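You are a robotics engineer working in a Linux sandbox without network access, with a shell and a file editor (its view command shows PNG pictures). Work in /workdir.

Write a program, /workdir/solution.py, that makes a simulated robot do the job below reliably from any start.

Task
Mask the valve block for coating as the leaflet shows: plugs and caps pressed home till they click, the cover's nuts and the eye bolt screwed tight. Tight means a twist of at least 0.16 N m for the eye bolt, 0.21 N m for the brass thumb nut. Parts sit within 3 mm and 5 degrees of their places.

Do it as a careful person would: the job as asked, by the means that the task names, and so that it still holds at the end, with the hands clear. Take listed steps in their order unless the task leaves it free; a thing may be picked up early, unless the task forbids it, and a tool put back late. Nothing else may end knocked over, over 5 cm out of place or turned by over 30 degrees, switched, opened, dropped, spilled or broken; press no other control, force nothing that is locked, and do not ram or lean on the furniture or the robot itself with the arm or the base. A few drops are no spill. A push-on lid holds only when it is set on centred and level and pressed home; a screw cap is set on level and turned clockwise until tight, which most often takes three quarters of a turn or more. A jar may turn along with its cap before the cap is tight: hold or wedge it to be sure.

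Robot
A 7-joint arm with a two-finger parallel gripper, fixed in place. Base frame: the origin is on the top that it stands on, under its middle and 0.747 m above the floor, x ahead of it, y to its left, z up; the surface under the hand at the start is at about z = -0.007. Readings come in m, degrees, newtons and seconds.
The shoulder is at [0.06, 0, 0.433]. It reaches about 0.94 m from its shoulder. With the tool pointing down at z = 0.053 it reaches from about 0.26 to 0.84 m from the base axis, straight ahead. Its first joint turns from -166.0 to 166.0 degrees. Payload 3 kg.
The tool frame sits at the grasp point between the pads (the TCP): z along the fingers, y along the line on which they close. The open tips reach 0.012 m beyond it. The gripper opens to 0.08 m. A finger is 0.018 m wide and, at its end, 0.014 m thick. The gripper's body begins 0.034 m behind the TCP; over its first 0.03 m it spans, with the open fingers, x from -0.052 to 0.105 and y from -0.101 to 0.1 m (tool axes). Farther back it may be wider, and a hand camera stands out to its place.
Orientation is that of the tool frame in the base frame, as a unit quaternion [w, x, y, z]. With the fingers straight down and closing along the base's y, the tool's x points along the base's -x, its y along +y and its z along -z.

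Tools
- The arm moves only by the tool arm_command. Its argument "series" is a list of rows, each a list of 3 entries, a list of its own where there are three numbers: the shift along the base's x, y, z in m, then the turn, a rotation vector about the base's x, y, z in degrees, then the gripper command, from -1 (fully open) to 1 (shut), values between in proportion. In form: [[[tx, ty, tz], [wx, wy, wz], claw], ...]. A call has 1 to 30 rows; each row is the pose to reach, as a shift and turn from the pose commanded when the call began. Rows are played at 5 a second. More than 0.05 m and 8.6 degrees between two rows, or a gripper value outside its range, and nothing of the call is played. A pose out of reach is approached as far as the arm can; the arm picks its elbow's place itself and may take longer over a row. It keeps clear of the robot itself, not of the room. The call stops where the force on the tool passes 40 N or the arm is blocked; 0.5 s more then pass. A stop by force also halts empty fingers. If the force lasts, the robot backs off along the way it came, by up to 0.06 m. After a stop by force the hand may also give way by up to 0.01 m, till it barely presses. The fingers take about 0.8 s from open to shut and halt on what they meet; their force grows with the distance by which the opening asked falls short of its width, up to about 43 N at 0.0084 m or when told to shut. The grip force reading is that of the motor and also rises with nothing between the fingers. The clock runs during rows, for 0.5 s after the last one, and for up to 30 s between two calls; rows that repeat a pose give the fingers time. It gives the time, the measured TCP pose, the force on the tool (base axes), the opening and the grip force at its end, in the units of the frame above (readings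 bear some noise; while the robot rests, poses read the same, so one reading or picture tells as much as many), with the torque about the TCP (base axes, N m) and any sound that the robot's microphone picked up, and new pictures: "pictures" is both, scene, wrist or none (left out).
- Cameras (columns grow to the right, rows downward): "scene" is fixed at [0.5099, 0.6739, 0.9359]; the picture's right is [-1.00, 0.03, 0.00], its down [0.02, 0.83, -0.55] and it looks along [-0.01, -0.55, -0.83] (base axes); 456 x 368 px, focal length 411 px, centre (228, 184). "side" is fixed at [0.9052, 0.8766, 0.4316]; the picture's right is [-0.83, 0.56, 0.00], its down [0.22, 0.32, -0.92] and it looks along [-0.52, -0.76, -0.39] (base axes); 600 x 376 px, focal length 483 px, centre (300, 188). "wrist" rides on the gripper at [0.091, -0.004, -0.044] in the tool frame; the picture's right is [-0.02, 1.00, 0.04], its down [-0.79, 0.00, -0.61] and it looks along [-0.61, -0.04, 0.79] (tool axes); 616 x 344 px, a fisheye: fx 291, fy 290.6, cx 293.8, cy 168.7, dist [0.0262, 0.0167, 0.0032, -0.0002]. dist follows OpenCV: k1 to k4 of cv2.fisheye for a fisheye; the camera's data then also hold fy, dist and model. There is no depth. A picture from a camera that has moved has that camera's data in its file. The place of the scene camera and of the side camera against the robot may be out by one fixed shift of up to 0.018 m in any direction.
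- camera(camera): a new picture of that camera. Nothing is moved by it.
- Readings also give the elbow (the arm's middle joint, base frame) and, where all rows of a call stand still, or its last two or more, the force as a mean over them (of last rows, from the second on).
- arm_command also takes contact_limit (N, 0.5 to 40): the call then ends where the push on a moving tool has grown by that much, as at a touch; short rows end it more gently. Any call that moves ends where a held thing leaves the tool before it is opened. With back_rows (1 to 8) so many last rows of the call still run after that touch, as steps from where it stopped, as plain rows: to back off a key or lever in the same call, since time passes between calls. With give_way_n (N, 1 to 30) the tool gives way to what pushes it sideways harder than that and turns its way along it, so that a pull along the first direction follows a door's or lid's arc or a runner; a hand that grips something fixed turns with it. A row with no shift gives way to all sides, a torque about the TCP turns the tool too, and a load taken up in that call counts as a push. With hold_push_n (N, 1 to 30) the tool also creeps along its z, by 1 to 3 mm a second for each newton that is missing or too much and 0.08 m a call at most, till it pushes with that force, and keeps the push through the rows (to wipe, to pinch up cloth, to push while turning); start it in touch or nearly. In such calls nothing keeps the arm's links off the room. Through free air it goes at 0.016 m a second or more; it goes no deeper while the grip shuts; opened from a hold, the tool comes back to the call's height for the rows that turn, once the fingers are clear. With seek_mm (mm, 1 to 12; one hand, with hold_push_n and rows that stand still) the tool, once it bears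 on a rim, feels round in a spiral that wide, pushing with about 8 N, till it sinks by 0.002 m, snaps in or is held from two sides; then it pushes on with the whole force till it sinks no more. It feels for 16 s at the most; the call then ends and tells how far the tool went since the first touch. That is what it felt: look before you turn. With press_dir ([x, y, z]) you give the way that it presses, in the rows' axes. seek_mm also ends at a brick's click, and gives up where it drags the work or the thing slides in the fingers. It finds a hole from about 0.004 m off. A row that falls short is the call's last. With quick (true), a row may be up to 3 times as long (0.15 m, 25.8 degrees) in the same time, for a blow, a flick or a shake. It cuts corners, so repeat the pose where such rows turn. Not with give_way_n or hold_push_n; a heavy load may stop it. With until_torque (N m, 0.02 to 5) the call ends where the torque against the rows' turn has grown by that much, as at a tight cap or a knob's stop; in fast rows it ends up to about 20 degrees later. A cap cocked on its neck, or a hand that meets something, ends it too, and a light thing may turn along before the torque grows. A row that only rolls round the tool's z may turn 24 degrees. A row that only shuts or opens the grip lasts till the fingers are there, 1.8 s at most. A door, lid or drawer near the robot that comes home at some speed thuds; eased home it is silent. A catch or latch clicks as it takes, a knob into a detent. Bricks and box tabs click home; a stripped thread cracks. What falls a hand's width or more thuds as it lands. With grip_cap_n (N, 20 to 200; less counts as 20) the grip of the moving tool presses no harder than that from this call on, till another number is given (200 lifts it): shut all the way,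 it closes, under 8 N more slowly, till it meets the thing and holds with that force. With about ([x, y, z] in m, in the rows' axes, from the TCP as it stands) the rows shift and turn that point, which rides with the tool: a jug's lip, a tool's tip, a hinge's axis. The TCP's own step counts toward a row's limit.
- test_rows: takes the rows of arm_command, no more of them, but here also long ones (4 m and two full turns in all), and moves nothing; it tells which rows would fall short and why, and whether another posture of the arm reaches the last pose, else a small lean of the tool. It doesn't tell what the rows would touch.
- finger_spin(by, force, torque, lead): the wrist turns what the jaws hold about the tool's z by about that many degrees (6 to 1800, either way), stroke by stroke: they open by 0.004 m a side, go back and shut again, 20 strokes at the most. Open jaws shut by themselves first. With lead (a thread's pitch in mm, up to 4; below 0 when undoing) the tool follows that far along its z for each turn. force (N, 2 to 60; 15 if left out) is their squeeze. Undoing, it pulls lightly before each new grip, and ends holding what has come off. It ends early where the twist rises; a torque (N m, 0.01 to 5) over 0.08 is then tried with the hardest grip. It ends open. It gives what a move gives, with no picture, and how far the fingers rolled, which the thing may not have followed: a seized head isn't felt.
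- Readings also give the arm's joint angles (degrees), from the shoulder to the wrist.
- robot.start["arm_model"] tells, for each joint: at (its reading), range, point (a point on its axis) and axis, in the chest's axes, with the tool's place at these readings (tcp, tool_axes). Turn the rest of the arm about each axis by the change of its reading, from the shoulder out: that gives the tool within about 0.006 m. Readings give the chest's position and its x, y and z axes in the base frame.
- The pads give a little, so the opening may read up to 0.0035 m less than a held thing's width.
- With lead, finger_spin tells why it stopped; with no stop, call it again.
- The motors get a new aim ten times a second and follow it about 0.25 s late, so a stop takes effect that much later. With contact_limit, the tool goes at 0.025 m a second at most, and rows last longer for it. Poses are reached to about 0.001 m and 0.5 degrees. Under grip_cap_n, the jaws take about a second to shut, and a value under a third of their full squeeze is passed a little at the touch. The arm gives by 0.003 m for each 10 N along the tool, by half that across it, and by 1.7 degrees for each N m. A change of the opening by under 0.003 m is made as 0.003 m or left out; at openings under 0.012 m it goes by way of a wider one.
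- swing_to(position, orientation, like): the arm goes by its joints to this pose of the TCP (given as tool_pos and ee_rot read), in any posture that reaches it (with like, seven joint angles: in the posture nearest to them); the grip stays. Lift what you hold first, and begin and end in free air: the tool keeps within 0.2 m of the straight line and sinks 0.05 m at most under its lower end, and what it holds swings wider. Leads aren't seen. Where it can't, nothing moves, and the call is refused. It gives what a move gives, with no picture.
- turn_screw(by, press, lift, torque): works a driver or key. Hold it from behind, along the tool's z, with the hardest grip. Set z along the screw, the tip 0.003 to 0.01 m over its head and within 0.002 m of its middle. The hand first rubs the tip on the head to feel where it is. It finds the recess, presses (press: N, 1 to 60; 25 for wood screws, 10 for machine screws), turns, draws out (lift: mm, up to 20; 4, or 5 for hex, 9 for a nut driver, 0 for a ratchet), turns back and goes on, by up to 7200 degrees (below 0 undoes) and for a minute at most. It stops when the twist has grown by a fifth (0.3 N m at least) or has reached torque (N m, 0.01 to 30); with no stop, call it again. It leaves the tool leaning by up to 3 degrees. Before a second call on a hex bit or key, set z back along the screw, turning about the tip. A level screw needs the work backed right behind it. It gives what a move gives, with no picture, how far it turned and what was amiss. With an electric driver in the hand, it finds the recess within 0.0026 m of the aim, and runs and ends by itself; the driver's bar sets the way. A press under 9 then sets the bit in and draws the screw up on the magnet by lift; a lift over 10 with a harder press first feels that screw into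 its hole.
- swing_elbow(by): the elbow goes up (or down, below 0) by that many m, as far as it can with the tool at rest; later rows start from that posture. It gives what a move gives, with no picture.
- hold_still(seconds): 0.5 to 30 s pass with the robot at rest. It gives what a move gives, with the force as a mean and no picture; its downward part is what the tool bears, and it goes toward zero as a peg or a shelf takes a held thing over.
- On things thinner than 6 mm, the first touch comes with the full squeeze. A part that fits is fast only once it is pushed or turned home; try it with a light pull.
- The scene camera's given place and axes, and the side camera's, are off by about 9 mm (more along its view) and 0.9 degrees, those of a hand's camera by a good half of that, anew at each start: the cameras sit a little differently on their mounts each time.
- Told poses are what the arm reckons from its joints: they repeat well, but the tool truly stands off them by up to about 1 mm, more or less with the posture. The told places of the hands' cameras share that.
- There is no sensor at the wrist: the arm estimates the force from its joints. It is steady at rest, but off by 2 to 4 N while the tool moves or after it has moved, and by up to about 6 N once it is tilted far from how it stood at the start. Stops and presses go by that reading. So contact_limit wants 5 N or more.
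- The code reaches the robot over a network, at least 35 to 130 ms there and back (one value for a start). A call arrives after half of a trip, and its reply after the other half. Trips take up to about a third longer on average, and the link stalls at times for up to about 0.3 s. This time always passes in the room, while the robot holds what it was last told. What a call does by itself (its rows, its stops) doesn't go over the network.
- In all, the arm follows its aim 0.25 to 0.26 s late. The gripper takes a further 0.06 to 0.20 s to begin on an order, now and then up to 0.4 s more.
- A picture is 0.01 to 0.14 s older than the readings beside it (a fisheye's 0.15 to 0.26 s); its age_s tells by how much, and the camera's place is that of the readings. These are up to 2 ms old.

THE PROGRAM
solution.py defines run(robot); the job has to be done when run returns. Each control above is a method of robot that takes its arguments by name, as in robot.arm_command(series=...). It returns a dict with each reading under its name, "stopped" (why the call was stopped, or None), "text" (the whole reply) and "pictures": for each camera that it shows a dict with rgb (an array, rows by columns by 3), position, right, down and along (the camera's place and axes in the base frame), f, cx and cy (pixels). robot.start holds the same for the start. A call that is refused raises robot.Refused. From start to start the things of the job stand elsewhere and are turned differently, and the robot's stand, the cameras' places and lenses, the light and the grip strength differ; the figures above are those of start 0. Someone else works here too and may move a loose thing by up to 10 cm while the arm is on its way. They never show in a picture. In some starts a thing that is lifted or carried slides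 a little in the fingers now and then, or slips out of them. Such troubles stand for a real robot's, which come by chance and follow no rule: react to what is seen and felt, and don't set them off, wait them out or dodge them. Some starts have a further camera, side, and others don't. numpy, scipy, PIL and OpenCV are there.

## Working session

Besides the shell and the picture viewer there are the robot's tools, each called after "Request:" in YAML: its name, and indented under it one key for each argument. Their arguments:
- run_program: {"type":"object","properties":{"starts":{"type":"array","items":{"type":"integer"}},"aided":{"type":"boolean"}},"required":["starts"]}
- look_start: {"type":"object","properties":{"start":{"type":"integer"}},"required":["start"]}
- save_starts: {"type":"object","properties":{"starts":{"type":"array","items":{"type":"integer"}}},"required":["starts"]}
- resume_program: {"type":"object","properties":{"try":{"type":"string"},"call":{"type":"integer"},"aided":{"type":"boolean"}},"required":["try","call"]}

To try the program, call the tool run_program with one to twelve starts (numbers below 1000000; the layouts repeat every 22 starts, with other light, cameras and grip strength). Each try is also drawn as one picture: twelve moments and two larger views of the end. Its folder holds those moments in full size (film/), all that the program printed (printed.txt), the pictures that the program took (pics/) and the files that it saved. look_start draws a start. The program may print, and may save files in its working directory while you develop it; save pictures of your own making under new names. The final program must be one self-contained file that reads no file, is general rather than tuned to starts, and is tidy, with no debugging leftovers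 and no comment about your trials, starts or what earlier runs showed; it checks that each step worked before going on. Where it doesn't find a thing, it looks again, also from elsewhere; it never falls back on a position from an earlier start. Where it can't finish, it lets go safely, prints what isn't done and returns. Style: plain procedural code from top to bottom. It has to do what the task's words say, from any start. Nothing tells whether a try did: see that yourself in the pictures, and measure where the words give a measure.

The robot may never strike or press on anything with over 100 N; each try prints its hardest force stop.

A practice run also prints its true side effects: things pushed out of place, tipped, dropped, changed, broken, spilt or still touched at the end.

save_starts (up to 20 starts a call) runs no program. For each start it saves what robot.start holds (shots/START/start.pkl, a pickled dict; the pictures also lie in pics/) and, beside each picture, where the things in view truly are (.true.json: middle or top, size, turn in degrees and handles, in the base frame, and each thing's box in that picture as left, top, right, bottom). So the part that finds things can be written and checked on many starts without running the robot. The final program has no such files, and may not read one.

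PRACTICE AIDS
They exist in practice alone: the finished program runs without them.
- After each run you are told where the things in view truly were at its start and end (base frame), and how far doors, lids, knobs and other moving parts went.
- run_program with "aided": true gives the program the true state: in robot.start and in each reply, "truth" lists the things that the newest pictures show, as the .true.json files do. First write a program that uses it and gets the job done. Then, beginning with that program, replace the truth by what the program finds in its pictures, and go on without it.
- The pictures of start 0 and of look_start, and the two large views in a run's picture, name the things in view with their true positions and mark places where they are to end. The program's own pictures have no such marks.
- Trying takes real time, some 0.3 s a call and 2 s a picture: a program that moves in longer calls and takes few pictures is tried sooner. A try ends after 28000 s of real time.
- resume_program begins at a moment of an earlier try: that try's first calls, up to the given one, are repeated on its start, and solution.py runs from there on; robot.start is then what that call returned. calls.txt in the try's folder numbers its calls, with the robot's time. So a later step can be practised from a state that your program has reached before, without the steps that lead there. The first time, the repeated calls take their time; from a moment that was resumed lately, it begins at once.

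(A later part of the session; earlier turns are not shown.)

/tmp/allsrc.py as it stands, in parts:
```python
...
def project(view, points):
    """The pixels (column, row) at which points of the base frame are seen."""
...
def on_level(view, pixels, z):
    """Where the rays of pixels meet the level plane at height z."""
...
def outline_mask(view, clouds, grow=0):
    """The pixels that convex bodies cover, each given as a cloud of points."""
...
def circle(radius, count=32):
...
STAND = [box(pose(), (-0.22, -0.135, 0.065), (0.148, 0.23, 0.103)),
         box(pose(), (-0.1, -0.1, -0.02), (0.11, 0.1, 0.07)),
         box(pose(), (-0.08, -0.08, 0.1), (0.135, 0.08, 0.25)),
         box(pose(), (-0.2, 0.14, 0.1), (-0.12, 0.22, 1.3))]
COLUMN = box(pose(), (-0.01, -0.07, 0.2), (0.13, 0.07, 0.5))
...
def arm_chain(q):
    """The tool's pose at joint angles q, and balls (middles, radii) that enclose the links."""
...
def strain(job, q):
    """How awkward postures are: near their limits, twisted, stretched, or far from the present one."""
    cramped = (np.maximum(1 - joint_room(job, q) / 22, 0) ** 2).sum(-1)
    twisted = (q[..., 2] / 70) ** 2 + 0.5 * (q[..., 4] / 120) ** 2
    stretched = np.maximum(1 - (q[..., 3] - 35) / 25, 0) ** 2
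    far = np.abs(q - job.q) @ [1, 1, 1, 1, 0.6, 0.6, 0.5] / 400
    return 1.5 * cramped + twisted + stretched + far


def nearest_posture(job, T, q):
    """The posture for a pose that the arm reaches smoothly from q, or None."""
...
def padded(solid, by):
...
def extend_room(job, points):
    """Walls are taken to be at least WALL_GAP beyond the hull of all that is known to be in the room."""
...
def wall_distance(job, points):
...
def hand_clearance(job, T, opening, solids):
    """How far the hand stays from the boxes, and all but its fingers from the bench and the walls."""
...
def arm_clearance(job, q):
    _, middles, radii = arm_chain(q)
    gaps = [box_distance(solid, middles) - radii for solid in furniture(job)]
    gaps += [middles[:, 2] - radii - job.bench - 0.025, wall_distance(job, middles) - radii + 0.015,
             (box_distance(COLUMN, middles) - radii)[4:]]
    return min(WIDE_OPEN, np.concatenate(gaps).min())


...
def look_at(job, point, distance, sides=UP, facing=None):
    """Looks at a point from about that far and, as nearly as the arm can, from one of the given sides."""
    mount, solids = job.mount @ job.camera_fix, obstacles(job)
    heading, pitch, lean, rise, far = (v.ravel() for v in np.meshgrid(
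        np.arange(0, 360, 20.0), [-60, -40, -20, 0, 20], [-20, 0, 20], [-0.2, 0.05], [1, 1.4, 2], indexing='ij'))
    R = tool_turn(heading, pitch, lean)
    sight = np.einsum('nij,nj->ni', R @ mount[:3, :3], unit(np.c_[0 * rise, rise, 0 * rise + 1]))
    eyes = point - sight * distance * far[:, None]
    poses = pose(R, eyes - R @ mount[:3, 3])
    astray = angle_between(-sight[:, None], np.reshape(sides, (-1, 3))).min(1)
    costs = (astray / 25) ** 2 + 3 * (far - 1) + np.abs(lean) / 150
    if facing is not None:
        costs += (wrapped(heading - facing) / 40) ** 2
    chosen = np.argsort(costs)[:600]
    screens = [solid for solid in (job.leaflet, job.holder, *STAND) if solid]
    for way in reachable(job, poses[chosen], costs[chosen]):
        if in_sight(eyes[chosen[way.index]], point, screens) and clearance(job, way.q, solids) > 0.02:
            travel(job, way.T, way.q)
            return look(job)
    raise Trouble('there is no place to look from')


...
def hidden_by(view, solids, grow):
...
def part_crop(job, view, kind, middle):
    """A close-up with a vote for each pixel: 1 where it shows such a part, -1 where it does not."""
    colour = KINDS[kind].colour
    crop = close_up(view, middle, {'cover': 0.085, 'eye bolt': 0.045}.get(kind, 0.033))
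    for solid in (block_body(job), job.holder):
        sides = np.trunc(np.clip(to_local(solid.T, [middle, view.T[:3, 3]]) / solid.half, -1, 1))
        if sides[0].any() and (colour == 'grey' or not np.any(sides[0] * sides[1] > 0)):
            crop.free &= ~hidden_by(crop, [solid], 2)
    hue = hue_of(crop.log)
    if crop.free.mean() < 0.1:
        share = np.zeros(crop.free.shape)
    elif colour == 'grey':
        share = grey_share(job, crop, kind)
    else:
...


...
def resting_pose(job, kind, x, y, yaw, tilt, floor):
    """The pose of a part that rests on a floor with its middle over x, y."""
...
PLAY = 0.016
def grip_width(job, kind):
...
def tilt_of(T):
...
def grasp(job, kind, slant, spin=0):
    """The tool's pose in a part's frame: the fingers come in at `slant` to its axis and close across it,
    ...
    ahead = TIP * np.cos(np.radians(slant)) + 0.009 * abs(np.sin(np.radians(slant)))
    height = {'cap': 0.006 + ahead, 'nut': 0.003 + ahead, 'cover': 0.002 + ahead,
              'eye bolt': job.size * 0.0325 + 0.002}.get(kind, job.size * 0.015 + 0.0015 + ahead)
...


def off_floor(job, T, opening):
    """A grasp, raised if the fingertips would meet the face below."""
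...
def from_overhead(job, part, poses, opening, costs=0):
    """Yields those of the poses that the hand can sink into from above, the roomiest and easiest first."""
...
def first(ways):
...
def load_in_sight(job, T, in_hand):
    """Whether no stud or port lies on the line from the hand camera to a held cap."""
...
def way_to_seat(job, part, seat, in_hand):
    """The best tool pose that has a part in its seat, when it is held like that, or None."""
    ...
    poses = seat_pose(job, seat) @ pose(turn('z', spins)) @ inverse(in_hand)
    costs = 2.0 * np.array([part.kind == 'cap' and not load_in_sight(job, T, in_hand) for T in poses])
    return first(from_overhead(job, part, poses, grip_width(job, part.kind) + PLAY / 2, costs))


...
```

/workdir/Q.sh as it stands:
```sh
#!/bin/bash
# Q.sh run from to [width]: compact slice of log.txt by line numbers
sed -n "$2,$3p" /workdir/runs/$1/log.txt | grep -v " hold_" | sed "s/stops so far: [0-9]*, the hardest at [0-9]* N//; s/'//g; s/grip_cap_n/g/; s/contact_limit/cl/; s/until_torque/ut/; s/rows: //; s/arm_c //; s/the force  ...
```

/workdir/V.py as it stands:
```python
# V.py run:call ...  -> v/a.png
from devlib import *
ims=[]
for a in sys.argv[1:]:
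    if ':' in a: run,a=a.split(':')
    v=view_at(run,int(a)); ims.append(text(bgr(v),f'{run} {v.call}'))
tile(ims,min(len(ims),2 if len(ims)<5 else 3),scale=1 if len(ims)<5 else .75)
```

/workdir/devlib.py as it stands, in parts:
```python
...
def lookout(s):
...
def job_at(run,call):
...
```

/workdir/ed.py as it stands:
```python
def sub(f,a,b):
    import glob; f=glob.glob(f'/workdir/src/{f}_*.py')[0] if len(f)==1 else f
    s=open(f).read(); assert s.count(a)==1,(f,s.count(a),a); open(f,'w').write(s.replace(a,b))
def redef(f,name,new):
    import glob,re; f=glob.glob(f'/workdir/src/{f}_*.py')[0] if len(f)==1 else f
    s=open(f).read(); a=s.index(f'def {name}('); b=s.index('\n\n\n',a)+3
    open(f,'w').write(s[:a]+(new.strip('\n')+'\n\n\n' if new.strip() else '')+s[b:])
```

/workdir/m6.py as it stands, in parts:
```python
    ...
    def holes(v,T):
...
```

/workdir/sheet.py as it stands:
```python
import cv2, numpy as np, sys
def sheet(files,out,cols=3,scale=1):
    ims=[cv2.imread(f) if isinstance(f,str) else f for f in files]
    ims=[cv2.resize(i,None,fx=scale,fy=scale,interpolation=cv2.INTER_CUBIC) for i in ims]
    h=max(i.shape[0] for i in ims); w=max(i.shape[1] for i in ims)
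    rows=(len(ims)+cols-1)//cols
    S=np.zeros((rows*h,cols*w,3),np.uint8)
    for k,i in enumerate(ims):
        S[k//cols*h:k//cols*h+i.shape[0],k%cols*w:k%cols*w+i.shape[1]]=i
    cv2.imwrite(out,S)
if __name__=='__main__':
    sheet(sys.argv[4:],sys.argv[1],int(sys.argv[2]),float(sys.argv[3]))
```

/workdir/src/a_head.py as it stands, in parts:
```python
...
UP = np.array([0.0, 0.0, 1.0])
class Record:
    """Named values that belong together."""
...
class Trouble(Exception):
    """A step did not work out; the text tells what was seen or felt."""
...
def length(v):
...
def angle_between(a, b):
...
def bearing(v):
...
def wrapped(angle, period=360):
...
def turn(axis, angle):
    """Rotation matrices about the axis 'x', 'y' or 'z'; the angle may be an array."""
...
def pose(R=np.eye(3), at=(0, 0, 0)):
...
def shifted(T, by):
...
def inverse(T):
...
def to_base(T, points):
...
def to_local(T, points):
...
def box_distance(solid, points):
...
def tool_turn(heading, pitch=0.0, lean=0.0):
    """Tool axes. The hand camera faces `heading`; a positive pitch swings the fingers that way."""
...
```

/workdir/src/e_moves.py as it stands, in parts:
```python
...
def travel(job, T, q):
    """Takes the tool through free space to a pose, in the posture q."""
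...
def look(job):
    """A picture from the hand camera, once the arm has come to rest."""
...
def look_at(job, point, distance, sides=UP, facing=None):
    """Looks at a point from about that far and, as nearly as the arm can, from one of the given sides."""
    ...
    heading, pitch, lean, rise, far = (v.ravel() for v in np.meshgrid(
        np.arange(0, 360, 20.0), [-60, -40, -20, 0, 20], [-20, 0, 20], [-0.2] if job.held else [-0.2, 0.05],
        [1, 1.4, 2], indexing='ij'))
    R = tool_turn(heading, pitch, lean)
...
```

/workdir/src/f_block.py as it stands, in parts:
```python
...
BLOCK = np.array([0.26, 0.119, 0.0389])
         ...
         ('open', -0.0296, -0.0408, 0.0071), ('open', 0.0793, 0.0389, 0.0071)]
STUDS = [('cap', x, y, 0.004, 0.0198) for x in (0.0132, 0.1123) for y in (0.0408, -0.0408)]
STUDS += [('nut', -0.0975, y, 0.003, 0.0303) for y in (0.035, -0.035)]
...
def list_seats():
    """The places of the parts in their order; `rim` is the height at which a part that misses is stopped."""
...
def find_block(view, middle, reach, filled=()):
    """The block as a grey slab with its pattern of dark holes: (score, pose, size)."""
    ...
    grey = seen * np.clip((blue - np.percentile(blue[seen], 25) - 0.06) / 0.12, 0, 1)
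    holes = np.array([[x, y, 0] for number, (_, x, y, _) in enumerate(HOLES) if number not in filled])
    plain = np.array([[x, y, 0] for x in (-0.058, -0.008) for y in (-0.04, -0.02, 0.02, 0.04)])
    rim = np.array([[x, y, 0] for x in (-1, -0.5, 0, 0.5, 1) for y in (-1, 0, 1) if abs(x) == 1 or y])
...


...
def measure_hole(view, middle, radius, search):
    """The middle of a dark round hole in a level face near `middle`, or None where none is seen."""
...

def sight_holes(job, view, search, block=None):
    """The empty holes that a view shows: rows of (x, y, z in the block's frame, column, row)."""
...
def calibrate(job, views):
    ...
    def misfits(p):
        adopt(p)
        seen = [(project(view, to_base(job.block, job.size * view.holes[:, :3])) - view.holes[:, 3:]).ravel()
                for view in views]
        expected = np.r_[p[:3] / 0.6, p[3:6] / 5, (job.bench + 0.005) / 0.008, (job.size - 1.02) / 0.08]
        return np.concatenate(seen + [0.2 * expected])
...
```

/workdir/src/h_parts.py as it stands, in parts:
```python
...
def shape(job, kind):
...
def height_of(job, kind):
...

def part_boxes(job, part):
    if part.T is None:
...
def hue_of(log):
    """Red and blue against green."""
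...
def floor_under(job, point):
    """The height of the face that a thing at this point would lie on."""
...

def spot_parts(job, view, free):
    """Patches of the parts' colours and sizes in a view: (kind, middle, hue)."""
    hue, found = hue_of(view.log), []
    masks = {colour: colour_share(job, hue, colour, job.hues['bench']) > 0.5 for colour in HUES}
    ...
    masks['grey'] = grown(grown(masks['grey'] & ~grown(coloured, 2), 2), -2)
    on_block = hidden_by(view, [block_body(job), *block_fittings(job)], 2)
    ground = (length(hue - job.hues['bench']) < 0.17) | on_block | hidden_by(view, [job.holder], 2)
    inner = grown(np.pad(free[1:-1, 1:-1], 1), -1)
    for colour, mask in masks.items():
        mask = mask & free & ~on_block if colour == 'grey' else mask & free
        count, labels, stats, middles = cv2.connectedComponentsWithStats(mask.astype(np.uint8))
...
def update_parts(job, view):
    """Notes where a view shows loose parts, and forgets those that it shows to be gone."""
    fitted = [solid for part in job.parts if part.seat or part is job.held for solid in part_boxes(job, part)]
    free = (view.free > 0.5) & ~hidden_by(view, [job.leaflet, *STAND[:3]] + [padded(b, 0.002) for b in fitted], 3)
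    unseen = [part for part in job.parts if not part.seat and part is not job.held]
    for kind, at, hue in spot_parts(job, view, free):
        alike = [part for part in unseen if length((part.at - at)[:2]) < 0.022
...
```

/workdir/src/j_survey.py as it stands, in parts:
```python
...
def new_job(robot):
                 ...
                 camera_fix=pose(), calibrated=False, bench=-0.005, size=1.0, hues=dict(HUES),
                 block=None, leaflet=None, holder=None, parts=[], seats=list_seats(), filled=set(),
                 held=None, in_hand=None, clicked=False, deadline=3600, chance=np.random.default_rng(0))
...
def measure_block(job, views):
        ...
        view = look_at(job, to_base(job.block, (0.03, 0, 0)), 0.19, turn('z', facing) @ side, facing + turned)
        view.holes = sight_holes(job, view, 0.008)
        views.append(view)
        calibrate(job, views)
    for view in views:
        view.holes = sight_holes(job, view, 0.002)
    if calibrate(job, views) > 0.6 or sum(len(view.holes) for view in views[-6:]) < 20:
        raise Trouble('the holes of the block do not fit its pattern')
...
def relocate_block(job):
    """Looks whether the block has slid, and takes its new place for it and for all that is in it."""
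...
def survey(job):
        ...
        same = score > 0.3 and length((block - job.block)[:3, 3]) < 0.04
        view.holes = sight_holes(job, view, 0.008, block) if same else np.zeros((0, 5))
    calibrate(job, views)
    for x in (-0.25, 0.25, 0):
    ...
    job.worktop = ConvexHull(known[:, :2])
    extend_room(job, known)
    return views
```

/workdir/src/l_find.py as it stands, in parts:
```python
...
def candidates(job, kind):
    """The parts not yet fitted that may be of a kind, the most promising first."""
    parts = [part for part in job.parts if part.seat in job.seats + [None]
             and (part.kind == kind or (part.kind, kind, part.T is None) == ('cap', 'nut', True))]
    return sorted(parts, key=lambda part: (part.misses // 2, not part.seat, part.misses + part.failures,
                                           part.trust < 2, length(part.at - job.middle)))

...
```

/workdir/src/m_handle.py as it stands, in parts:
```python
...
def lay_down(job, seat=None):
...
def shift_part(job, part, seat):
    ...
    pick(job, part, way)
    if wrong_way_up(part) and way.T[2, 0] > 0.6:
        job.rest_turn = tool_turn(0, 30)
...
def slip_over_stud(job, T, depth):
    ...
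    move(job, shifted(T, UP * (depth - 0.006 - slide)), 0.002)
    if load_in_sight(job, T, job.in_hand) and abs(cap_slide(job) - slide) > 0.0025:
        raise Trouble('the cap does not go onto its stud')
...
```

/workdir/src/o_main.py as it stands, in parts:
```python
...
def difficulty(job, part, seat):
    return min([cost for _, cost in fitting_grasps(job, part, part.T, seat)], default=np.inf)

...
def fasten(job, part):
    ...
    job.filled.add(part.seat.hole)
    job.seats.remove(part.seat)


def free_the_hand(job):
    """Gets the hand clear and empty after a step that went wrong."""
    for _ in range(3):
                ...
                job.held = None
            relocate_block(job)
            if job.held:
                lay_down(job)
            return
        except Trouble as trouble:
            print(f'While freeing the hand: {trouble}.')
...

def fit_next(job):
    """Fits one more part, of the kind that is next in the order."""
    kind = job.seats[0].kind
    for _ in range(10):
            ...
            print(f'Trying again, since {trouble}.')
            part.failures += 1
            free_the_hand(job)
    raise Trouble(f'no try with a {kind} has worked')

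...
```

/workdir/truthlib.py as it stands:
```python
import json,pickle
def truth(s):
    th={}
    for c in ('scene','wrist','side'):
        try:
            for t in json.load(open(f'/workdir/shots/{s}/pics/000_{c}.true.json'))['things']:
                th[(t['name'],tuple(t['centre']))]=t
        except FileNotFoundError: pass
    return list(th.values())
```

```bash
cd /workdir && ./Q.sh 042_start118 394 404 150; ./Q.sh 042_start118 498 510 150;  ./Q.sh 042_start118 617 650 130; python3 V.py 042_start118:438 535 616 625 658 681
```

```text
# pick
429 690.9 swing {q: [35 27 3 124 -3 48 0] dq: 0 err: .8} [.4424 .2986 .1537] F [2.3 -1.6 .1] M -.06 o .0136 2.7
# block_by_holes 3 [-.09  .03] -.06
432 696.4 swing {q: [50 24 -6 144 -77 52 -84] dq: 2 err: .6} [.4118 .1903 .1387] F [2.1 -3.0 1.2] M .0 o .0136 2.7
433 697.6 swing {q: [50 23 -6 145 -80 50 -86] dq: 83 err: 80.5} [.4115 .1888 .1392] F [3.2 -2.5 .5] M -.05 o .0136 1.6 stopped: the held thing left th
# TROUBLE in set_in a swing ended short: the held thing left the tool
434 698.4 {(1 [.0 .0 2.0] .0 .66)} [.4115 .1893 .1412] F [3.0 -3.1 .7] M -.08 o .0136 2.1
435 700.7 swing {q: [50 21 -5 137 -24 37 -33] dq: 1 err: .2} [.3925 .304 .1535] F [1.1 -1.9 1.4] M -.05 o .0136 2.4
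# block_by_holes 3 [ .13 -.1 ] .01
438 703.8 swing {q: [28 45 -14 118 -29 42 -30] dq: 0 err: .8} [.5428 .0498 .0471] F [2.7 -1.7 2.0] M -.26 o .0136 1.9
439 706.4 {cl: 7 (10 [.0 .0 -40.0] .0 .66)} [.5427 .0508 .0077] F [1.9 -.6 1.0] M .01 o .0136 1.9
# cap_slide 6.0 .0136 .0 call 535
# TROUBLE in set_in the cap does not go onto its stud
536 854.6 {(3 [.0 .0 33.9] .0 .67)} [.4055 .3044 .099] F [4.8 -2.1 .6] M -.22 o .0136 .0
537 857.9 swing {q: [43 30 7 123 -37 61 -104] dq: 0 err: .3} [.4082 .2982 .1448] F [3.4 -1.7 .3] M -.4 o .0136 .0
538 860.9 swing {q: [44 20 -2 125 -7 52 -13] dq: 1 err: .5} [.4375 .3236 .2095] F [.8 -1.6 1.1] M -.17 o .0136 .0
539 861.9 swing {q: [44 26 -2 127 -8 47 -12] dq: 1 err: .3} [.427 .306 .1533] F [1.1 .2 1.5] M .15 o .0136 .1
# block_by_holes 3 [ .01 -0.  ] -.06
542 865.5 swing {q: [19 41 -4 126 -19 47 -12] dq: 0 err: 1.3} [.4624 .0716 .0468] F [2.6 -.4 1.9] M -.07 o .0136 .0
543 869.1 {cl: 7 (11 [.0 .0 -40.0] .0 .67)} [.4631 .0707 .0071] F [2.1 -.4 .8] M .05 o .0136 .0
544 870.3 {g: 200 (2 [0 0 0] .0 .44)} [.4623 .0701 .0072] F [2.9 -.7 .9] M -.03 o .0224 .1
545 871.8 {(4 [.0 .0 40.0] .0 .44)} [.4622 .0703 .0474] F [2.0 -.5 .4] M -.19 o .0224 .1
# lay_down
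546 873.9 swing {q: [39 21 8 150 21 45 7] dq: 1 err: .4} [.2303 .2392 .1155] F [.7 -.7 2.6] M -.24 o .0224 .0
# cap_slide -1.0 .0144 3.8 call 658
659 1030.6 {(3 [.0 .0 -8.0] .0 .67)} [.4867 .1914 .0548] F [-1.3 -2.6 4.5] M -.18 o .0144 4.0
660 1031.8 {g: 200 (2 [0 0 0] .0 .42)} [.4867 .1915 .0547] F [-1.4 -2.6 4.5] M -.19 o .0232 .1
661 1033.3 {(4 [.0 .0 40.0] .0 .42)} [.486 .191 .0942] F [-2.6 -2.2 2.8] M -.42 o .0232 .1
# set_in None
662 1035.2 {g: 200 (2 [0 0 0] .0 .43)} [.4861 .1911 .0941] F [-2.8 -2.2 2.7] M -.42 o .0232 .1
663 1037.3 swing {q: [34 30 -9 121 16 21 -113] dq: 0 err: .9} [.6108 .2527 .1839] F [1.1 -1.4 2.4] M -.05 o .0232 .1
664 1038.8 swing {q: [33 32 -4 139 16 9 -113] dq: 2 err: .8} [.4807 .1984 .0829] F [1.6 -1.4 2.2] M .05 o .0232 .1
667 1042.5 {cl: 10 (9 [.0 .0 -40.0] .0 .43)} [.4809 .1989 .0437] F [1.8 -.6 2.0] M .1 o .0232 .0
668 1043.8 {g: 200 (2 [0 0 0] .0 .66)} [.481 .199 .0438] F [1.0 -1.2 1.7] M .05 o .0144 4.4
669 1044.6 {(1 [0 0 0] .0 .66)} [.481 .199 .0437] F [1.0 -1.3 1.6] M .05 o .0144 4.6
670 1046.0 {(4 [.0 .0 40.0] .0 .66)} [.4812 .1985 .0835] F [.5 -1.6 .7] M -.27 o .014 3.0
# pick
671 1047.8 swing {q: [13 42 -5 128 17 11 -113] dq: 2 err: .7} [.5624 .0498 .0442] F [1.2 -1.5 1.6] M -.12 o .014 2.6
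672 1050.9 {cl: 7 (11 [.0 .0 -40.0] .0 .66)} [.5622 .0503 .0045] F [.7 -.8 2.0] M -.04 o .0136 1.2 stopped in row 11: the held thi
673 1052.1 {g: 200 (2 [0 0 0] .0 .44)} [.5622 .0503 .0045] F [.6 -1.0 1.9] M -.04 o .0228 .0
674 1053.5 {(4 [.0 .0 40.0] .0 .44)} [.562 .0504 .0443] F [1.3 -1.5 2.4] M -.18 o .0228 .0
# lay_down
# shift_part
675 1056.4 swing {q: [18 39 -4 117 -18 40 -30] dq: 0 err: .4} [.579 .0996 .0893] F [2.9 -2.5 2.3] M -.04 o .0228 .0
# likeliest 1 cap .91 tilt 180 [.562 .051 .003]
678 1060.6 swing {q: [11 39 -2 117 -8 42 -104] dq: 1 err: .7} [.5708 .0677 .0877] F [1.1 -.6 1.1] M .05 o .0228 .0
679 1063.2 swing {q: [6 38 -2 117 4 44 -179] dq: 2 err: .6} [.5639 .0409 .0869] F [-.4 -.9 1.5] M .14 o .0228 .1
# likeliest 2 cap .94 tilt 0 [.562 .051 .003]
# mouth_darkness -.06 angle 40 call 681
# inspect
682 1066.5 {g: 200 (2 [0 0 0] .0 .43)} [.5638 .041 .0869] F [-.5 -1.0 1.5] M .14 o .0228 .0
683 1068.2 swing {q: [8 41 -1 129 4 10 -176] dq: 1 err: .5} [.5619 .0505 .0444] F [2.3 -2.2 .7] M .0 o .0228 .1
# refit .96 [.5 0.  0. ]
686 1071.9 {cl: 10 (9 [.5 .0 -40.0] .0 .43)} [.5629 .0505 .0046] F [.4 -1.6 2.1] M .2 o .0228 .2
687 1073.1 {g: 200 (2 [0 0 0] .0 .66)} [.5629 .0502 .0047] F [.9 -1.2 1.0] M -.01 o .0136 .0  stopped in row 2: the force on the t
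688 1074.0 {(1 [0 0 0] .0 .66)} [.5633 .0502 .0053] F [.7 -1.1 .9] M -.01 o .0136 .1 
689 1075.0 {g: 200 (2 [0 0 0] .0 .48)} [.5633 .0502 .0052] F [.8 -1.1 .9] M -.01 o .0208 .0 
690 1076.2 {g: 200 (2 [0 0 0] .0 .67)} [.5633 .0502 .0052] F [.6 -1.1 1.0] M -.01 o .0136 .2 
```

View /workdir/v/a.png

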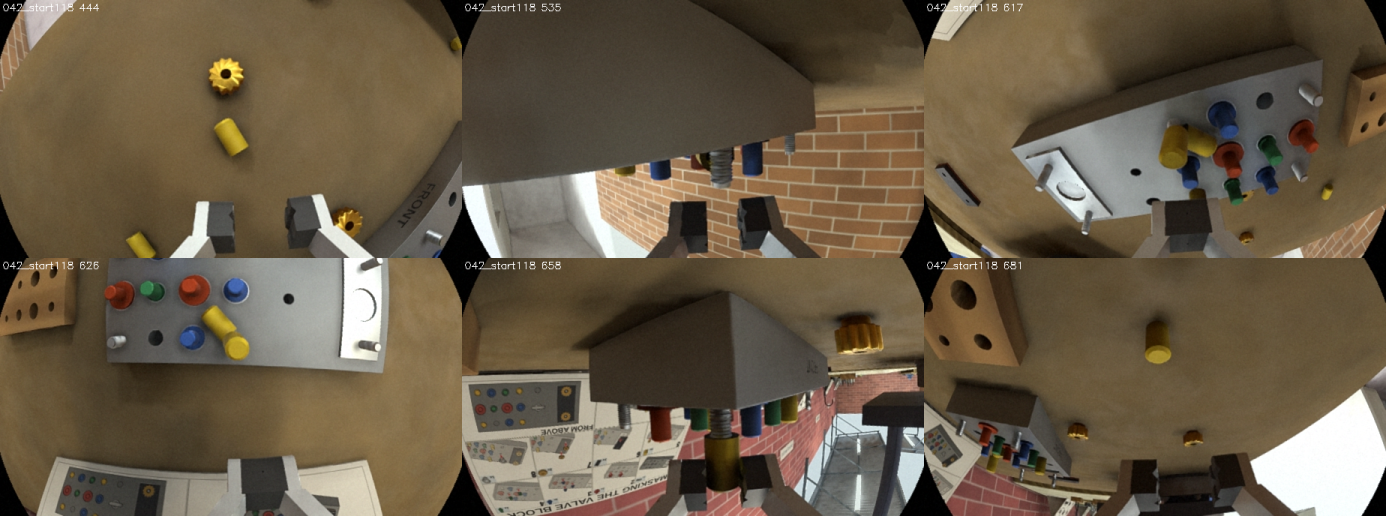

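```bash
cd /workdir && for d in runs/042_start*; do echo -n "$d: "; grep "=====\|seek_mm" $d/log.txt | awk '/=====/{printf " %s",$3; next}{printf "*"}'; echo; done; grep -h "block_by_holes" runs/042_start*/log.txt | awk '{print $3}' | sort | uniq -c | tr '\n' ' '; grep -h "block_by_holes" runs/042_start108/log.txt | cut -c21- | tr '\n' '|'; echo; grep -h "block_by_holes" runs/042_start117/log.txt | cut -c21- | tr '\n' '|'; echo; ./Q.sh 042_start116 283 312 150
```

```text
runs/042_start108:  red* red blue* blue* blue* green green cap cap cap cap cover nut nut eye
runs/042_start110:  red* red blue blue* blue* green green* cap cap cap cap cover nut nut eye
runs/042_start115:  red red blue blue blue* green green* cap cap cap cap cover nut nut eye
runs/042_start116:  red red* blue blue* blue green* green cap cap cap cap cover nut
runs/042_start117:  red red blue blue blue green green cap cap cap cap cover nut nut eye
runs/042_start118:  red red blue blue blue green green* cap cap
      1 0       3 1       5 10      10 2      82 3       8 4       8 5      12 6       6 7       7 8       6 9 10 [-0.02 -0.08] 0.01|9 [-0.77  0.55] 0.15|8 [0.1 0. ] 0.03|7 [0.14 0.06] 0.05|6 [-0.81  2.5 ] 0.38|5 [0.19 0.12] -0.04|4 [-0.11 -0.01] -0.11|3 [-0.11 -0.08] -0.07|3 [-0.05 -0.1 ] -0.03|3 [-0.09 -0.12] -0.06|3 [-0.03  0.05] -0.02|3 [-0.22  0.11] -0.14|3 [-0.18 -0.06] -0.06|3 [-0.02  0.31] -0.37|3 [-0.37  0.28] -0.08|
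10 [-0.04 -0.03] 0.02|9 [0.24 0.08] 0.04|8 [ 0.16 -0.  ] 0.05|7 [ 0.11 -0.05] 0.0|6 [ 0.25 -0.07] -0.01|5 [ 0.01 -0.02] 0.03|4 [-0.14  0.03] -0.01|3 [ 0.   -0.04] -0.06|3 [0.15 0.04] -0.01|3 [ 0.07 -0.13] -0.05|3 [0.03 0.07] 0.04|3 [ 0.04 -0.14] 0.0|3 [ 0.1  -0.45] 0.0|3 [-0.24 -0.81] 0.16|3 [-0.15 -0.35] 0.27|3 [-0.03 -0.26] 0.07|
310 494.0 swing {q: [-19 47 1 106 26 78 -165] dq: 0 err: .5} [.5135 -.0624 .0963] F [1.1 1.6 1.1] M .26 o .0096 18.9
311 495.6 {cl: 10 (5 [.0 .0 -23.3] .0 1.0)} [.5134 -.0625 .0734] F [-.3 1.5 .6] M .24 o .01 20.0
312 497.3 {cl: 8 (9 [.0 .0 -16.7] .0 1.0)} [.5141 -.063 .0677] F [1.0 1.0 .4] M .35 o .01 19.1 stopped in row 6: touch
313 514.4 {hold_push_n: 8 seek_mm: 4 press_dir: [0 0 -1] (5 [0 0 0] .0 1.0)} [.5117 -.0622 .0609] F [-.2 .9 7.9] M .36 o .01 17.2 the tool went since 
314 515.9 {cl: 8 (3 [.0 .0 -4.8] .0 1.0)} [.5112 -.0618 .0593] F [.1 .4 .5] M .26 o .01 17.1 stopped in row 3: touch
315 517.0 {g: 200 (2 [0 0 0] .0 .53)} [.5112 -.0604 .0591] F [.8 2.6 .0] M .4 o .0189 .0
316 518.3 {(4 [.0 .0 40.0] .0 .53)} [.5107 -.0602 .0986] F [.2 .7 -1.7] M .19 o .0189 .0
# set_in None
317 520.7 swing {q: [0 24 -6 125 9 22 -164] dq: 0 err: .8} [.6468 -.0697 .2082] F [.0 -.1 -.5] M -.04 o .0189 .1
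318 522.1 swing {q: [1 27 -5 143 14 10 -168] dq: 3 err: .5} [.5067 -.0548 .1079] F [.2 .9 -.1] M .17 o .0189 .1
319 523.2 {g: 200 (2 [0 0 0] .0 1.0)} [.5069 -.0543 .108] F [.8 .6 -.6] M .18 o .0 24.0
322 526.7 {cl: 10 (8 [.0 .0 -35.0] .0 1.0)} [.5077 -.0544 .0796] F [1.3 .7 1.3] M .13 o .0 24.0 stopped in row 8: touch
# TROUBLE in press_home a move ended short: stopped in row 8: touch
323 527.8 {(3 [.0 .0 25.1] .0 1.0)} [.5065 -.0545 .1042] F [.7 1.8 -1.2] M -.06 o .0 24.1
324 530.2 swing {q: [7 27 -4 136 -4 25 -100] dq: 0 err: .4} [.532 .0127 .1217] F [.1 .3 -.1] M -.06 o .0 24.2
325 532.5 swing {q: [14 26 -5 128 -20 41 -33] dq: 0 err: .6} [.5516 .0516 .1512] F [-.4 -.8 .1] M .12 o .0 24.3
# block_by_holes 4 [-.04  .16] .09
328 534.7 swing {q: [9 30 -5 130 -25 35 -33] dq: 0 err: .3} [.5412 .0103 .1185] F [.5 .7 -.4] M .05 o .0 24.2
# likeliest 1 green .96 tilt 180 [.502 -.051 .051]
331 538.6 swing {q: [2 29 -3 130 -13 38 -109] dq: 1 err: .5} [.5227 -.0261 .1179] F [1.2 .4 1.0] M .09 o .0 24.3
332 541.2 swing {q: [-2 28 -4 131 0 40 -186] dq: 0 err: .5} [.5041 -.0546 .118] F [1.1 1.6 -1.0] M -.08 o .0 23.9
# likeliest 2 green .95 tilt 0 [.501 -.05 .051]
# inspect
335 544.2 {g: 200 (2 [0 0 0] .0 .33)} [.504 -.0545 .1178] F [1.0 1.5 -1.2] M -.08 o .027 .2
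336 545.8 swing {q: [-7 27 0 144 -1 8 -185] dq: 0 err: .8} [.5017 -.0496 .1032] F [.8 .5 .2] M .09 o .027 .0
# refit .97 [0.  .2 0. ]
339 549.2 {cl: 10 (9 [.0 .2 -40.0] .0 .33)} [.5015 -.0505 .063] F [-.2 .8 .8] M .14 o .027 .0
340 551.0 {g: 20 (2 [0 0 0] .0 1.0)} [.5014 -.05 .0629] F [-.4 1.0 1.0] M .15 o .0104 17.0
341 552.4 {(4 [.0 .0 40.0] .0 1.0)} [.5012 -.0493 .1024] F [.2 .8 -1.0] M .0 o .0104 17.5
# pick
```

```bash
cd /workdir && cat > t15.py <<'EOF'
from devlib import *
j=job_at('042_start110',319)
q=np.array([-10,38,16,160,147,55,-24.]); T=arm_chain(q)[0]; print(T[:3,3])
for dz in (0,-.02,-.03,-.04):
    p=nearest_posture(j,shifted(T,UP*dz),q); _,m,r=arm_chain(p)
    print(dz,p.round(),[ (round(1000*(box_distance(s,m)-r).min()),int((box_distance(s,m)-r).argmin())) for s in STAND[:3]+[COLUMN]], [round(1000*hand_clearance(j,shifted(T,UP*dz),.026,[s])) for s in STAND[:3]])
print(m)
EOF
python3 t15.py
```

```text
[0.3165 0.1442 0.0499]
0 [-10.  38.  16. 160. 147.  55. -24.] [(53, 9), (104, 9), (12, 8), (17, 8)] [17, 30, 30]
-0.02 [-12.  43.  16. 157. 146.  56. -27.] [(40, 9), (90, 9), (12, 8), (18, 8)] [11, 28, 28]
-0.03 [-10.  45.  14. 156. 146.  57. -27.] [(34, 8), (84, 8), (12, 8), (20, 8)] [11, 18, 18]
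-0.04 [ -8.  47.  13. 155. 146.  58. -27.] [(27, 8), (77, 8), (12, 8), (24, 8)] [8, 8, 8]
[[ 0.3461 -0.0241  0.5886]
 [ 0.3925 -0.0061  0.4819]
 [ 0.3671  0.0044  0.4175]
 [ 0.3678 -0.0243  0.3365]
 [ 0.3555 -0.0334  0.2637]
 [ 0.3265 -0.0214  0.1902]
 [ 0.2889  0.0311  0.2027]
 [ 0.2515  0.0304  0.1758]
 [ 0.2068  0.0045  0.1668]
 [ 0.2253  0.028   0.1403]
 [ 0.2438  0.0516  0.1139]
 [ 0.26    0.0723  0.0907]]
```

```bash
cd /workdir && grep -n "#" runs/042_start115/log.txt | sed -n '/cap 567/,/cover/p' | grep -v "# inspect\|# pick$\|checkpoint\|mouth" | sed 's/  *# / /; s/  */ /g; s/; the comm.*//' | cut -c1-100; cat > t15.py <<'EOF'
from devlib import *
for r,c in (('042_start115',39),('042_start115',673)):
    j=job_at(r,c); print([(p.kind,p.trust,p.at[:2].round(3).tolist()) for p in j.parts if not p.seat])
EOF
python3 t15.py
```

```text
543: ===== cap 567 945.1 23:33
547: likeliest 1 cap 0.95 tilt 90 [0.256, 0.115, 0.001]
549: likeliest 2 cap 0.89 tilt 90 [0.255, 0.114, 0.001]
554: refit 0.86 [-0.7 -0.3 -0.9]
568: lay_down
569: shift_part
572: likeliest 1 cap 0.93 tilt 90 [0.372, -0.226, 0.001]
574: likeliest 2 cap 0.94 tilt 90 [0.372, -0.226, 0.001]
579: refit 0.93 [ 1. 0.9 -1.9]
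586: block_by_holes 2 [-0.03 -0.27] -0.02
589: cap_slide -0.5 0.0143 1.4 call 613
592: cap_slide 6.0 0.0143 1.3 call 617
593: TROUBLE in set_in the cap does not go onto its stud
597: block_by_holes 2 [-0.19 -0.48] -0.01
602: lay_down
605: likeliest 1 cap 0.93 tilt 90 [0.483, -0.2, 0.001]
609: likeliest 2 cap 0.95 tilt 90 [0.483, -0.2, 0.001]
616: refit 0.96 [0. 0.4 3.6]
629: block_by_holes 3 [-0.23 -0.23] -0.07
632: cap_slide -2.5 0.014 1.5 call 658
635: cap_slide -2.5 0.0146 3.6 call 662
639: set_in None
647: ===== cap 673 1108.9 23:35
650: likeliest 1 nut 0.89 tilt 0 [0.36, -0.348, 0.002]
653: likeliest 2 nut 0.89 tilt 0 [0.36, -0.348, 0.002]
654: by_its_holes [-0.3 0.3]
658: likeliest 1 nut 0.94 tilt 0 [0.353, 0.299, 0.002]
661: likeliest 2 nut 0.91 tilt 0 [0.353, 0.299, 0.002]
662: by_its_holes [-0. -0.1]
666: likeliest 1 nut 0.33 tilt 0 [0.609, -0.231, 0.002]
667: TROUBLE in inspect no cap is to be made out where one was seen
671: likeliest 1 cap 0.7 tilt 90 [0.573, -0.148, 0.09]
672: TROUBLE in inspect no cap is to be made out where one was seen
676: likeliest 1 nut 0.31 tilt 0 [0.606, -0.236, 0.002]
677: TROUBLE in inspect no cap is to be made out where one was seen
680: likeliest 1 cap 0.75 tilt 90 [0.577, -0.16, 0.09]
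682: likeliest 2 cap 0.25 tilt 90 [0.611, -0.228, 0.001]
683: TROUBLE in inspect no cap is to be made out where one was seen
686: likeliest 1 nut 0.27 tilt 0 [0.604, -0.23, 0.002]
687: TROUBLE in inspect no cap is to be made out where one was seen
688: TROUBLE in inspect there is no place to look from
691: likeliest 1 cap 0.95 tilt 90 [0.369, -0.225, 0.001]
694: likeliest 2 cap 0.95 tilt 90 [0.369, -0.225, 0.001]
700: refit 0.96 [1.1 0.3 0.4]
707: block_by_holes 3 [-0.4 -0.27] -0.09
710: cap_slide 0.0 0.014 1.3 call 738
713: cap_slide -1.0 0.0146 4.9 call 742
717: set_in None
728: ===== cover 756 1244.2 23:36
[('green', 4, [0.263, -0.016]), ('cap', 4, [0.256, 0.114]), ('cap', 4, [0.353, 0.301]), ('cap', 4, [0.27, 0.054]), ('cover', 2, [0.13, 0.398]), ('red', 4, [0.33, -0.097]), ('red', 4, [0.411, -0.143]), ('blue', 4, [0.372, -0.221]), ('blue', 4, [0.559, -0.088]), ('blue', 4, [0.648, -0.11]), ('green', 4, [0.698, -0.266]), ('cap', 4, [0.37, -0.077]), ('cap', 4, [0.483, -0.199]), ('cap', 3, [0.359, -0.348]), ('eye bolt', 4, [0.676, -0.322])]
[('cap', 4, [0.364, -0.226]), ('cap', 4, [0.353, 0.301]), ('cover', 3, [0.129, 0.397]), ('cap', 4, [0.36, -0.349]), ('eye bolt', 4, [0.677, -0.322]), ('cap', 1, [0.602, -0.22])]
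```

```bash
cd /workdir
cat > e_.py <<'EOF'
from ed import *
# A
sub('d','''    gaps += [middles[:, 2] - radii - job.bench - 0.025, wall_distance(job, middles) - radii + 0.015,
             (box_distance(COLUMN, middles) - radii)[4:]]
''','''    gaps += [middles[:, 2] - radii - job.bench - 0.025, wall_distance(job, middles) - radii + 0.015]
    gaps += [(box_distance(solid, middles) - radii)[4:] - 0.015 for solid in (STAND[2], COLUMN)]
''')
# B
sub('c','''    """How awkward postures are: near their limits, twisted, stretched, or far from the present one."""''',
'''    """How awkward postures are: near their limits, twisted, stretched, far from the present one,
    or like one in which a step has failed."""''')
sub('c','''    return 1.5 * cramped + twisted + stretched + far
''','''    failed = sum(np.abs(q - other).max(-1) < 25 for other in job.failed_postures)
    return 1.5 * cramped + twisted + stretched + far + 2 * failed
''')
sub('j',"block=None, leaflet=None, holder=None, parts=[], seats=list_seats(), filled=set(),","block=None, leaflet=None, holder=None, parts=[], seats=list_seats(), filled=set(), failed_postures=[],")
sub('o','''            part.failures += 1
''','''            part.failures += 1
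            job.failed_postures.append(job.q)
''')
# C
sub('f','''STUDS = [(''','''HOLE_PLACES = np.array([[x, y, 0] for _, x, y, _ in HOLES])
STUDS = [(''')
sub('f','''    holes = np.array([[x, y, 0] for number, (_, x, y, _) in enumerate(HOLES) if number not in filled])
''','''    holes = HOLE_PLACES[[number not in filled for number in range(len(HOLES))]]
''')
redef('f','sight_holes','''
def sight_holes(job, view, search, block):
    """The empty holes that a view shows near where a pose of the block has them: their numbers and pixels."""
    found = {number: measure_hole(view, to_base(block, job.size * HOLE_PLACES[number]), job.size * hole[3], search)
             for number, hole in enumerate(HOLES) if number not in job.filled}
    numbers = [number for number in found if found[number] is not None]
    return numbers, project(view, np.reshape([found[number] for number in numbers], (-1, 3)))
''')
sub('f','''        seen = [(project(view, to_base(job.block, job.size * view.holes[:, :3])) - view.holes[:, 3:]).ravel()
                for view in views]
''','''        seen = [(project(view, to_base(job.block, job.size * HOLE_PLACES[view.holes])) - view.pixels).ravel()
                for view in views]
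''')
sub('j','''        view.holes = sight_holes(job, view, 0.008)
''','''        view.holes, view.pixels = sight_holes(job, view, 0.008, job.block)
''')
sub('j','''        view.holes = sight_holes(job, view, 0.002)
''','''        view.holes, view.pixels = sight_holes(job, view, 0.002, job.block)
''')
sub('j','''        view.holes = sight_holes(job, view, 0.008, block) if same else np.zeros((0, 5))
''','''        view.holes, view.pixels = sight_holes(job, view, 0.008, block) if same else ([], np.zeros((0, 2)))
''')
redef('j','block_by_holes','''
def look_over_block(job, distance=0.21, side=UP):
    across = bearing(job.block[:, 1])
    facing = bearing(job.block[:, 3]) + wrapped(across - bearing(job.block[:, 3]), 180)
    return look_at(job, to_base(job.block, (0.025, 0, 0)), distance, job.block[:3, :3] @ side, facing)


def set_lookout(job):
    """Notes a pose above the block and where the holes appear from it. In later looks from
    the same pose, the small errors of arm and camera drop out."""
    view = look_over_block(job)
    numbers, pixels = sight_holes(job, view, 0.002, job.block)
    job.lookout = Record(T=job.aim, q=job.q, places=job.size * HOLE_PLACES)
    job.lookout.places[numbers] = to_local(job.block, on_level(view, pixels, job.block[2, 3]))


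def block_by_holes(job, view, guess, search):
    """The block's pose from the empty holes in one view, or None if they are too few or disagree."""
    numbers, pixels = sight_holes(job, view, search, guess)
    known, seen = job.lookout.places[numbers], on_level(view, pixels, guess[2, 3])
    while len(known) > 1 and np.ptp(known[:, 0]) > 0.07:
        a, b = known - known.mean(0), seen - seen.mean(0)
        R = turn('z', bearing([np.sum(a * b), np.cross(a, b)[:, 2].sum()]))
        misfits = length(a @ R.T - b)
        if misfits.max() < 0.0007:
            return pose(R, seen.mean(0) - R @ known.mean(0))
        known, seen = known[misfits < misfits.max()], seen[misfits < misfits.max()]
    return None
''')
redef('j','relocate_block','''
def check_block(job):
    """Looks whether the block has slid, with all that is in it, and whether anything lies on it."""
    travel(job, job.lookout.T, job.lookout.q)
    view = look(job)
    block = block_by_holes(job, view, job.block, 0.004)
    for place in ((0.3,), (0.25, (0, -0.3, 1)), (0.22, (0.3, 0, 1)), (0.4,)):
        if block is None:
            view = look_over_block(job, *place)
            block = block_by_holes(job, view, find_block(view, job.block[:3, 3], 0.3, job.filled)[1], 0.008)
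    if block is None:
        raise Trouble('the holes of the block are not to be seen')
    slide, change = length((block - job.block)[:3, 3]), block @ inverse(job.block)
    job.block = block
    for part in job.parts:
        if part.seat:
            part.T, part.at = change @ part.T, to_base(change, part.at)
    update_parts(job, view)
    if slide > 0.02:
        set_lookout(job)
''')
sub('j','''    extend_room(job, known)
    return views
''','''    extend_room(job, known)
    set_lookout(job)
''')
sub('e','''        np.arange(0, 360, 20.0), [-60, -40, -20, 0, 20], [-20, 0, 20], [-0.2] if job.held else [-0.2, 0.05],
        [1, 1.4, 2], indexing='ij'))''','''        np.arange(0, 360, 20.0), [-60, -40, -20, 0, 20], [-20, 0, 20], [-0.2, 0.05], [1, 1.4, 2], indexing='ij'))''')
sub('m','''    relocate_block(job)
''','')
sub('o','''            relocate_block(job)
            if job.held:
                lay_down(job)
            return
''','''            if job.held:
                lay_down(job)
            return check_block(job)
''')
sub('o','''    job.seats.remove(part.seat)
''','''    job.seats.remove(part.seat)
''')
sub('o','''            fit_next(job)
''','''            fit_next(job)
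            free_the_hand(job)
''')
sub('o','"""Gets the hand clear and empty after a step that went wrong."""','"""Gets the hand clear and empty, and looks how things stand on the block."""')
# F
sub('h','''def spot_parts(job, view, free):
    """Patches of the parts' colours and sizes in a view: (kind, middle, hue)."""
''','''def covered_by(job, view, parts):
    """The pixels that parts cover, with a margin of about 2 mm."""
    margin = 0.002 * np.vstack([circle(1, 6), UP, -UP])[:, None]
    return outline_mask(view, [(to_base(part.T, piece[::2]) + margin).reshape(-1, 3)
                               for part in parts for piece in shape(job, part.kind)
                               if angle_between(view.T[:3, 2], part.at - view.T[:3, 3]) < 70], 1)


def spot_parts(job, view, free):
    """Patches of the parts' colours and sizes in a view: (kind, middle, hue)."""
''')
sub('h','''    for colour, mask in masks.items():
        mask = mask & free & ~on_block''','''    free = free & ~covered_by(job, view, [part for part in job.parts if part.seat])
    for colour, mask in masks.items():
        mask = mask & free & ~on_block''')
sub('h','''    fitted = [solid for part in job.parts if part.seat or part is job.held for solid in part_boxes(job, part)]
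    free = (view.free > 0.5) & ~hidden_by(view, [job.leaflet, *STAND[:3]] + [padded(b, 0.002) for b in fitted], 3)
    unseen = [part for part in job.parts if not part.seat and part is not job.held]
''','''    free = (view.free > 0.5) & ~hidden_by(view, [job.leaflet, *STAND[:3]], 3)
    unseen = [part for part in job.parts if not part.seat]
''')
sub('i','''    hue = hue_of(crop.log)
    if crop.free.mean() < 0.1:''','''    crop.free &= ~covered_by(job, crop, [part for part in job.parts if is_fitted(job, part) and part.kind != 'cover'])
    hue = hue_of(crop.log)
    if crop.free.mean() < 0.1:''')
sub('h','''def part_boxes(job, part):''','''def is_fitted(job, part):
    return part.seat is not None and part.seat not in job.seats


def part_boxes(job, part):''')
sub('l','''    parts = [part for part in job.parts if part.seat in job.seats + [None]
''','''    parts = [part for part in job.parts if not is_fitted(job, part)
''')
sub('l','''    return sorted(parts, key=lambda part: (part.misses // 2, not part.seat, part.misses + part.failures,
                                           part.trust < 2, length(part.at - job.middle)))''',
'''    return sorted(parts, key=lambda part: (part.misses // 2, floor_under(job, part.at) == job.bench, not part.seat,
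                                           part.misses + part.failures, part.trust < 2, length(part.at - job.middle)))''')
sub('l','floor_under(job, part.at) == job.bench','not on_block(job, part.at)')
sub('h','''def covered_by(''','''def on_block(job, point):
    return bool(np.all(np.abs(to_local(job.block, point)[:2]) < job.size * BLOCK[:2] / 2))


def covered_by(''')
s=open('src/h_parts.py').read()
a=s.index('def spot_parts'); s=s[:a]+s[a:].replace('on_block','block'); open('src/h_parts.py','w').write(s)
# D
sub('k',"height = {'cap': 0.006 + ahead,","height = {'cap': 0.008 + ahead,")
redef('k','load_in_sight','')
sub('k','''    costs = 2.0 * np.array([part.kind == 'cap' and not load_in_sight(job, T, in_hand) for T in poses])
    return first(from_overhead(job, part, poses, grip_width(job, part.kind) + PLAY / 2, costs))''',
'''    return first(from_overhead(job, part, poses, grip_width(job, part.kind) + PLAY / 2))''')
redef('k','wrong_way_up','')
redef('k','fitting_grasps','''
def needs_turning(kind, T):
    """Whether a part has to be turned over on the bench first. Caps and nuts are fitted from upright."""
    return tilt_of(T) > (20 if kind in ('cap', 'nut') else 150)


def turning_grasps(job, kind, T):
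    """Grasps that slant so far that the hand can tip a part towards upright, and their costs."""
    lying, opening = tilt_of(T) < 150, grip_width(job, kind) + PLAY
    heading, at = bearing(T[:, 0]) + 90, to_base(T, UP * height_of(job, kind) * (0.68 if lying else 0.3))
    found = []
    for pitch, cost in ((-52, 0), (-45, 0.3), (30, 0), (22, 0.5)):
        for skew in [180 * (pitch > 0) * 0] if lying else range(0, 360, 30):
            found.append((inverse(T) @ off_floor(job, pose(tool_turn(heading + skew, pitch), at), opening), cost))
    return found


def fitting_grasps(job, part, T, seat):
    """The grasps (in its frame) by which a part that lies at T could go to its seat, or be turned
    over if it needs that, and their costs."""
    tilt, opening, found = tilt_of(T), grip_width(job, part.kind) + PLAY, []
    if needs_turning(part.kind, T):
        return turning_grasps(job, part.kind, T)
    if tilt < 20:
        spins = range(0, 360, 180 if part.kind in ('cover', 'eye bolt') else 30)
        for slant in (0, -20, 20, -40):
            way = way_to_seat(job, part, seat, inverse(grasp(job, part.kind, slant)))
            found += [(grasp(job, part.kind, slant, spin), way.cost + abs(slant) / 10) for spin in spins if way]
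    else:
        for pitch in (35, 42, 48, 53):
            held = grasp(job, part.kind, tilt - pitch)
            held[1, 3] = (off_floor(job, T @ held, opening) - T @ held)[2, 3] / T[2, 1]
            way = way_to_seat(job, part, seat, inverse(held))
            found += [(held, way.cost)] if way else []
    return found
''')
EOF
python3 e_.py; cat > t15.py <<'EOF'
from devlib import *
j=job_at('042_start115',673)
T=resting_pose(j,'cap',.5,0,0,90,0); print('axis',T[:3,2],'bearing x',bearing(T[:,0]))
G=T@grasp(j,'cap',90-50); print('tool x',G[:3,0],'z',G[:3,2])
for h,p in ((90,-50),(-90,-50),(90,30),(-90,30)): R=tool_turn(h,p); print(h,p,R[:,0],R[:,2])
EOF
python3 t15.py
```

```text
axis [ 0. -1.  0.] bearing x 0.0
tool x [-0.      0.6428  0.766 ] z [ 0.      0.766  -0.6428]
90 -50 [-0.     -0.6428  0.766 ] [-0.     -0.766  -0.6428]
-90 -50 [-0.      0.6428  0.766 ] [-0.      0.766  -0.6428]
90 30 [-0.    -0.866 -0.5  ] [ 0.     0.5   -0.866]
-90 30 [-0.     0.866 -0.5  ] [ 0.    -0.5   -0.866]
```

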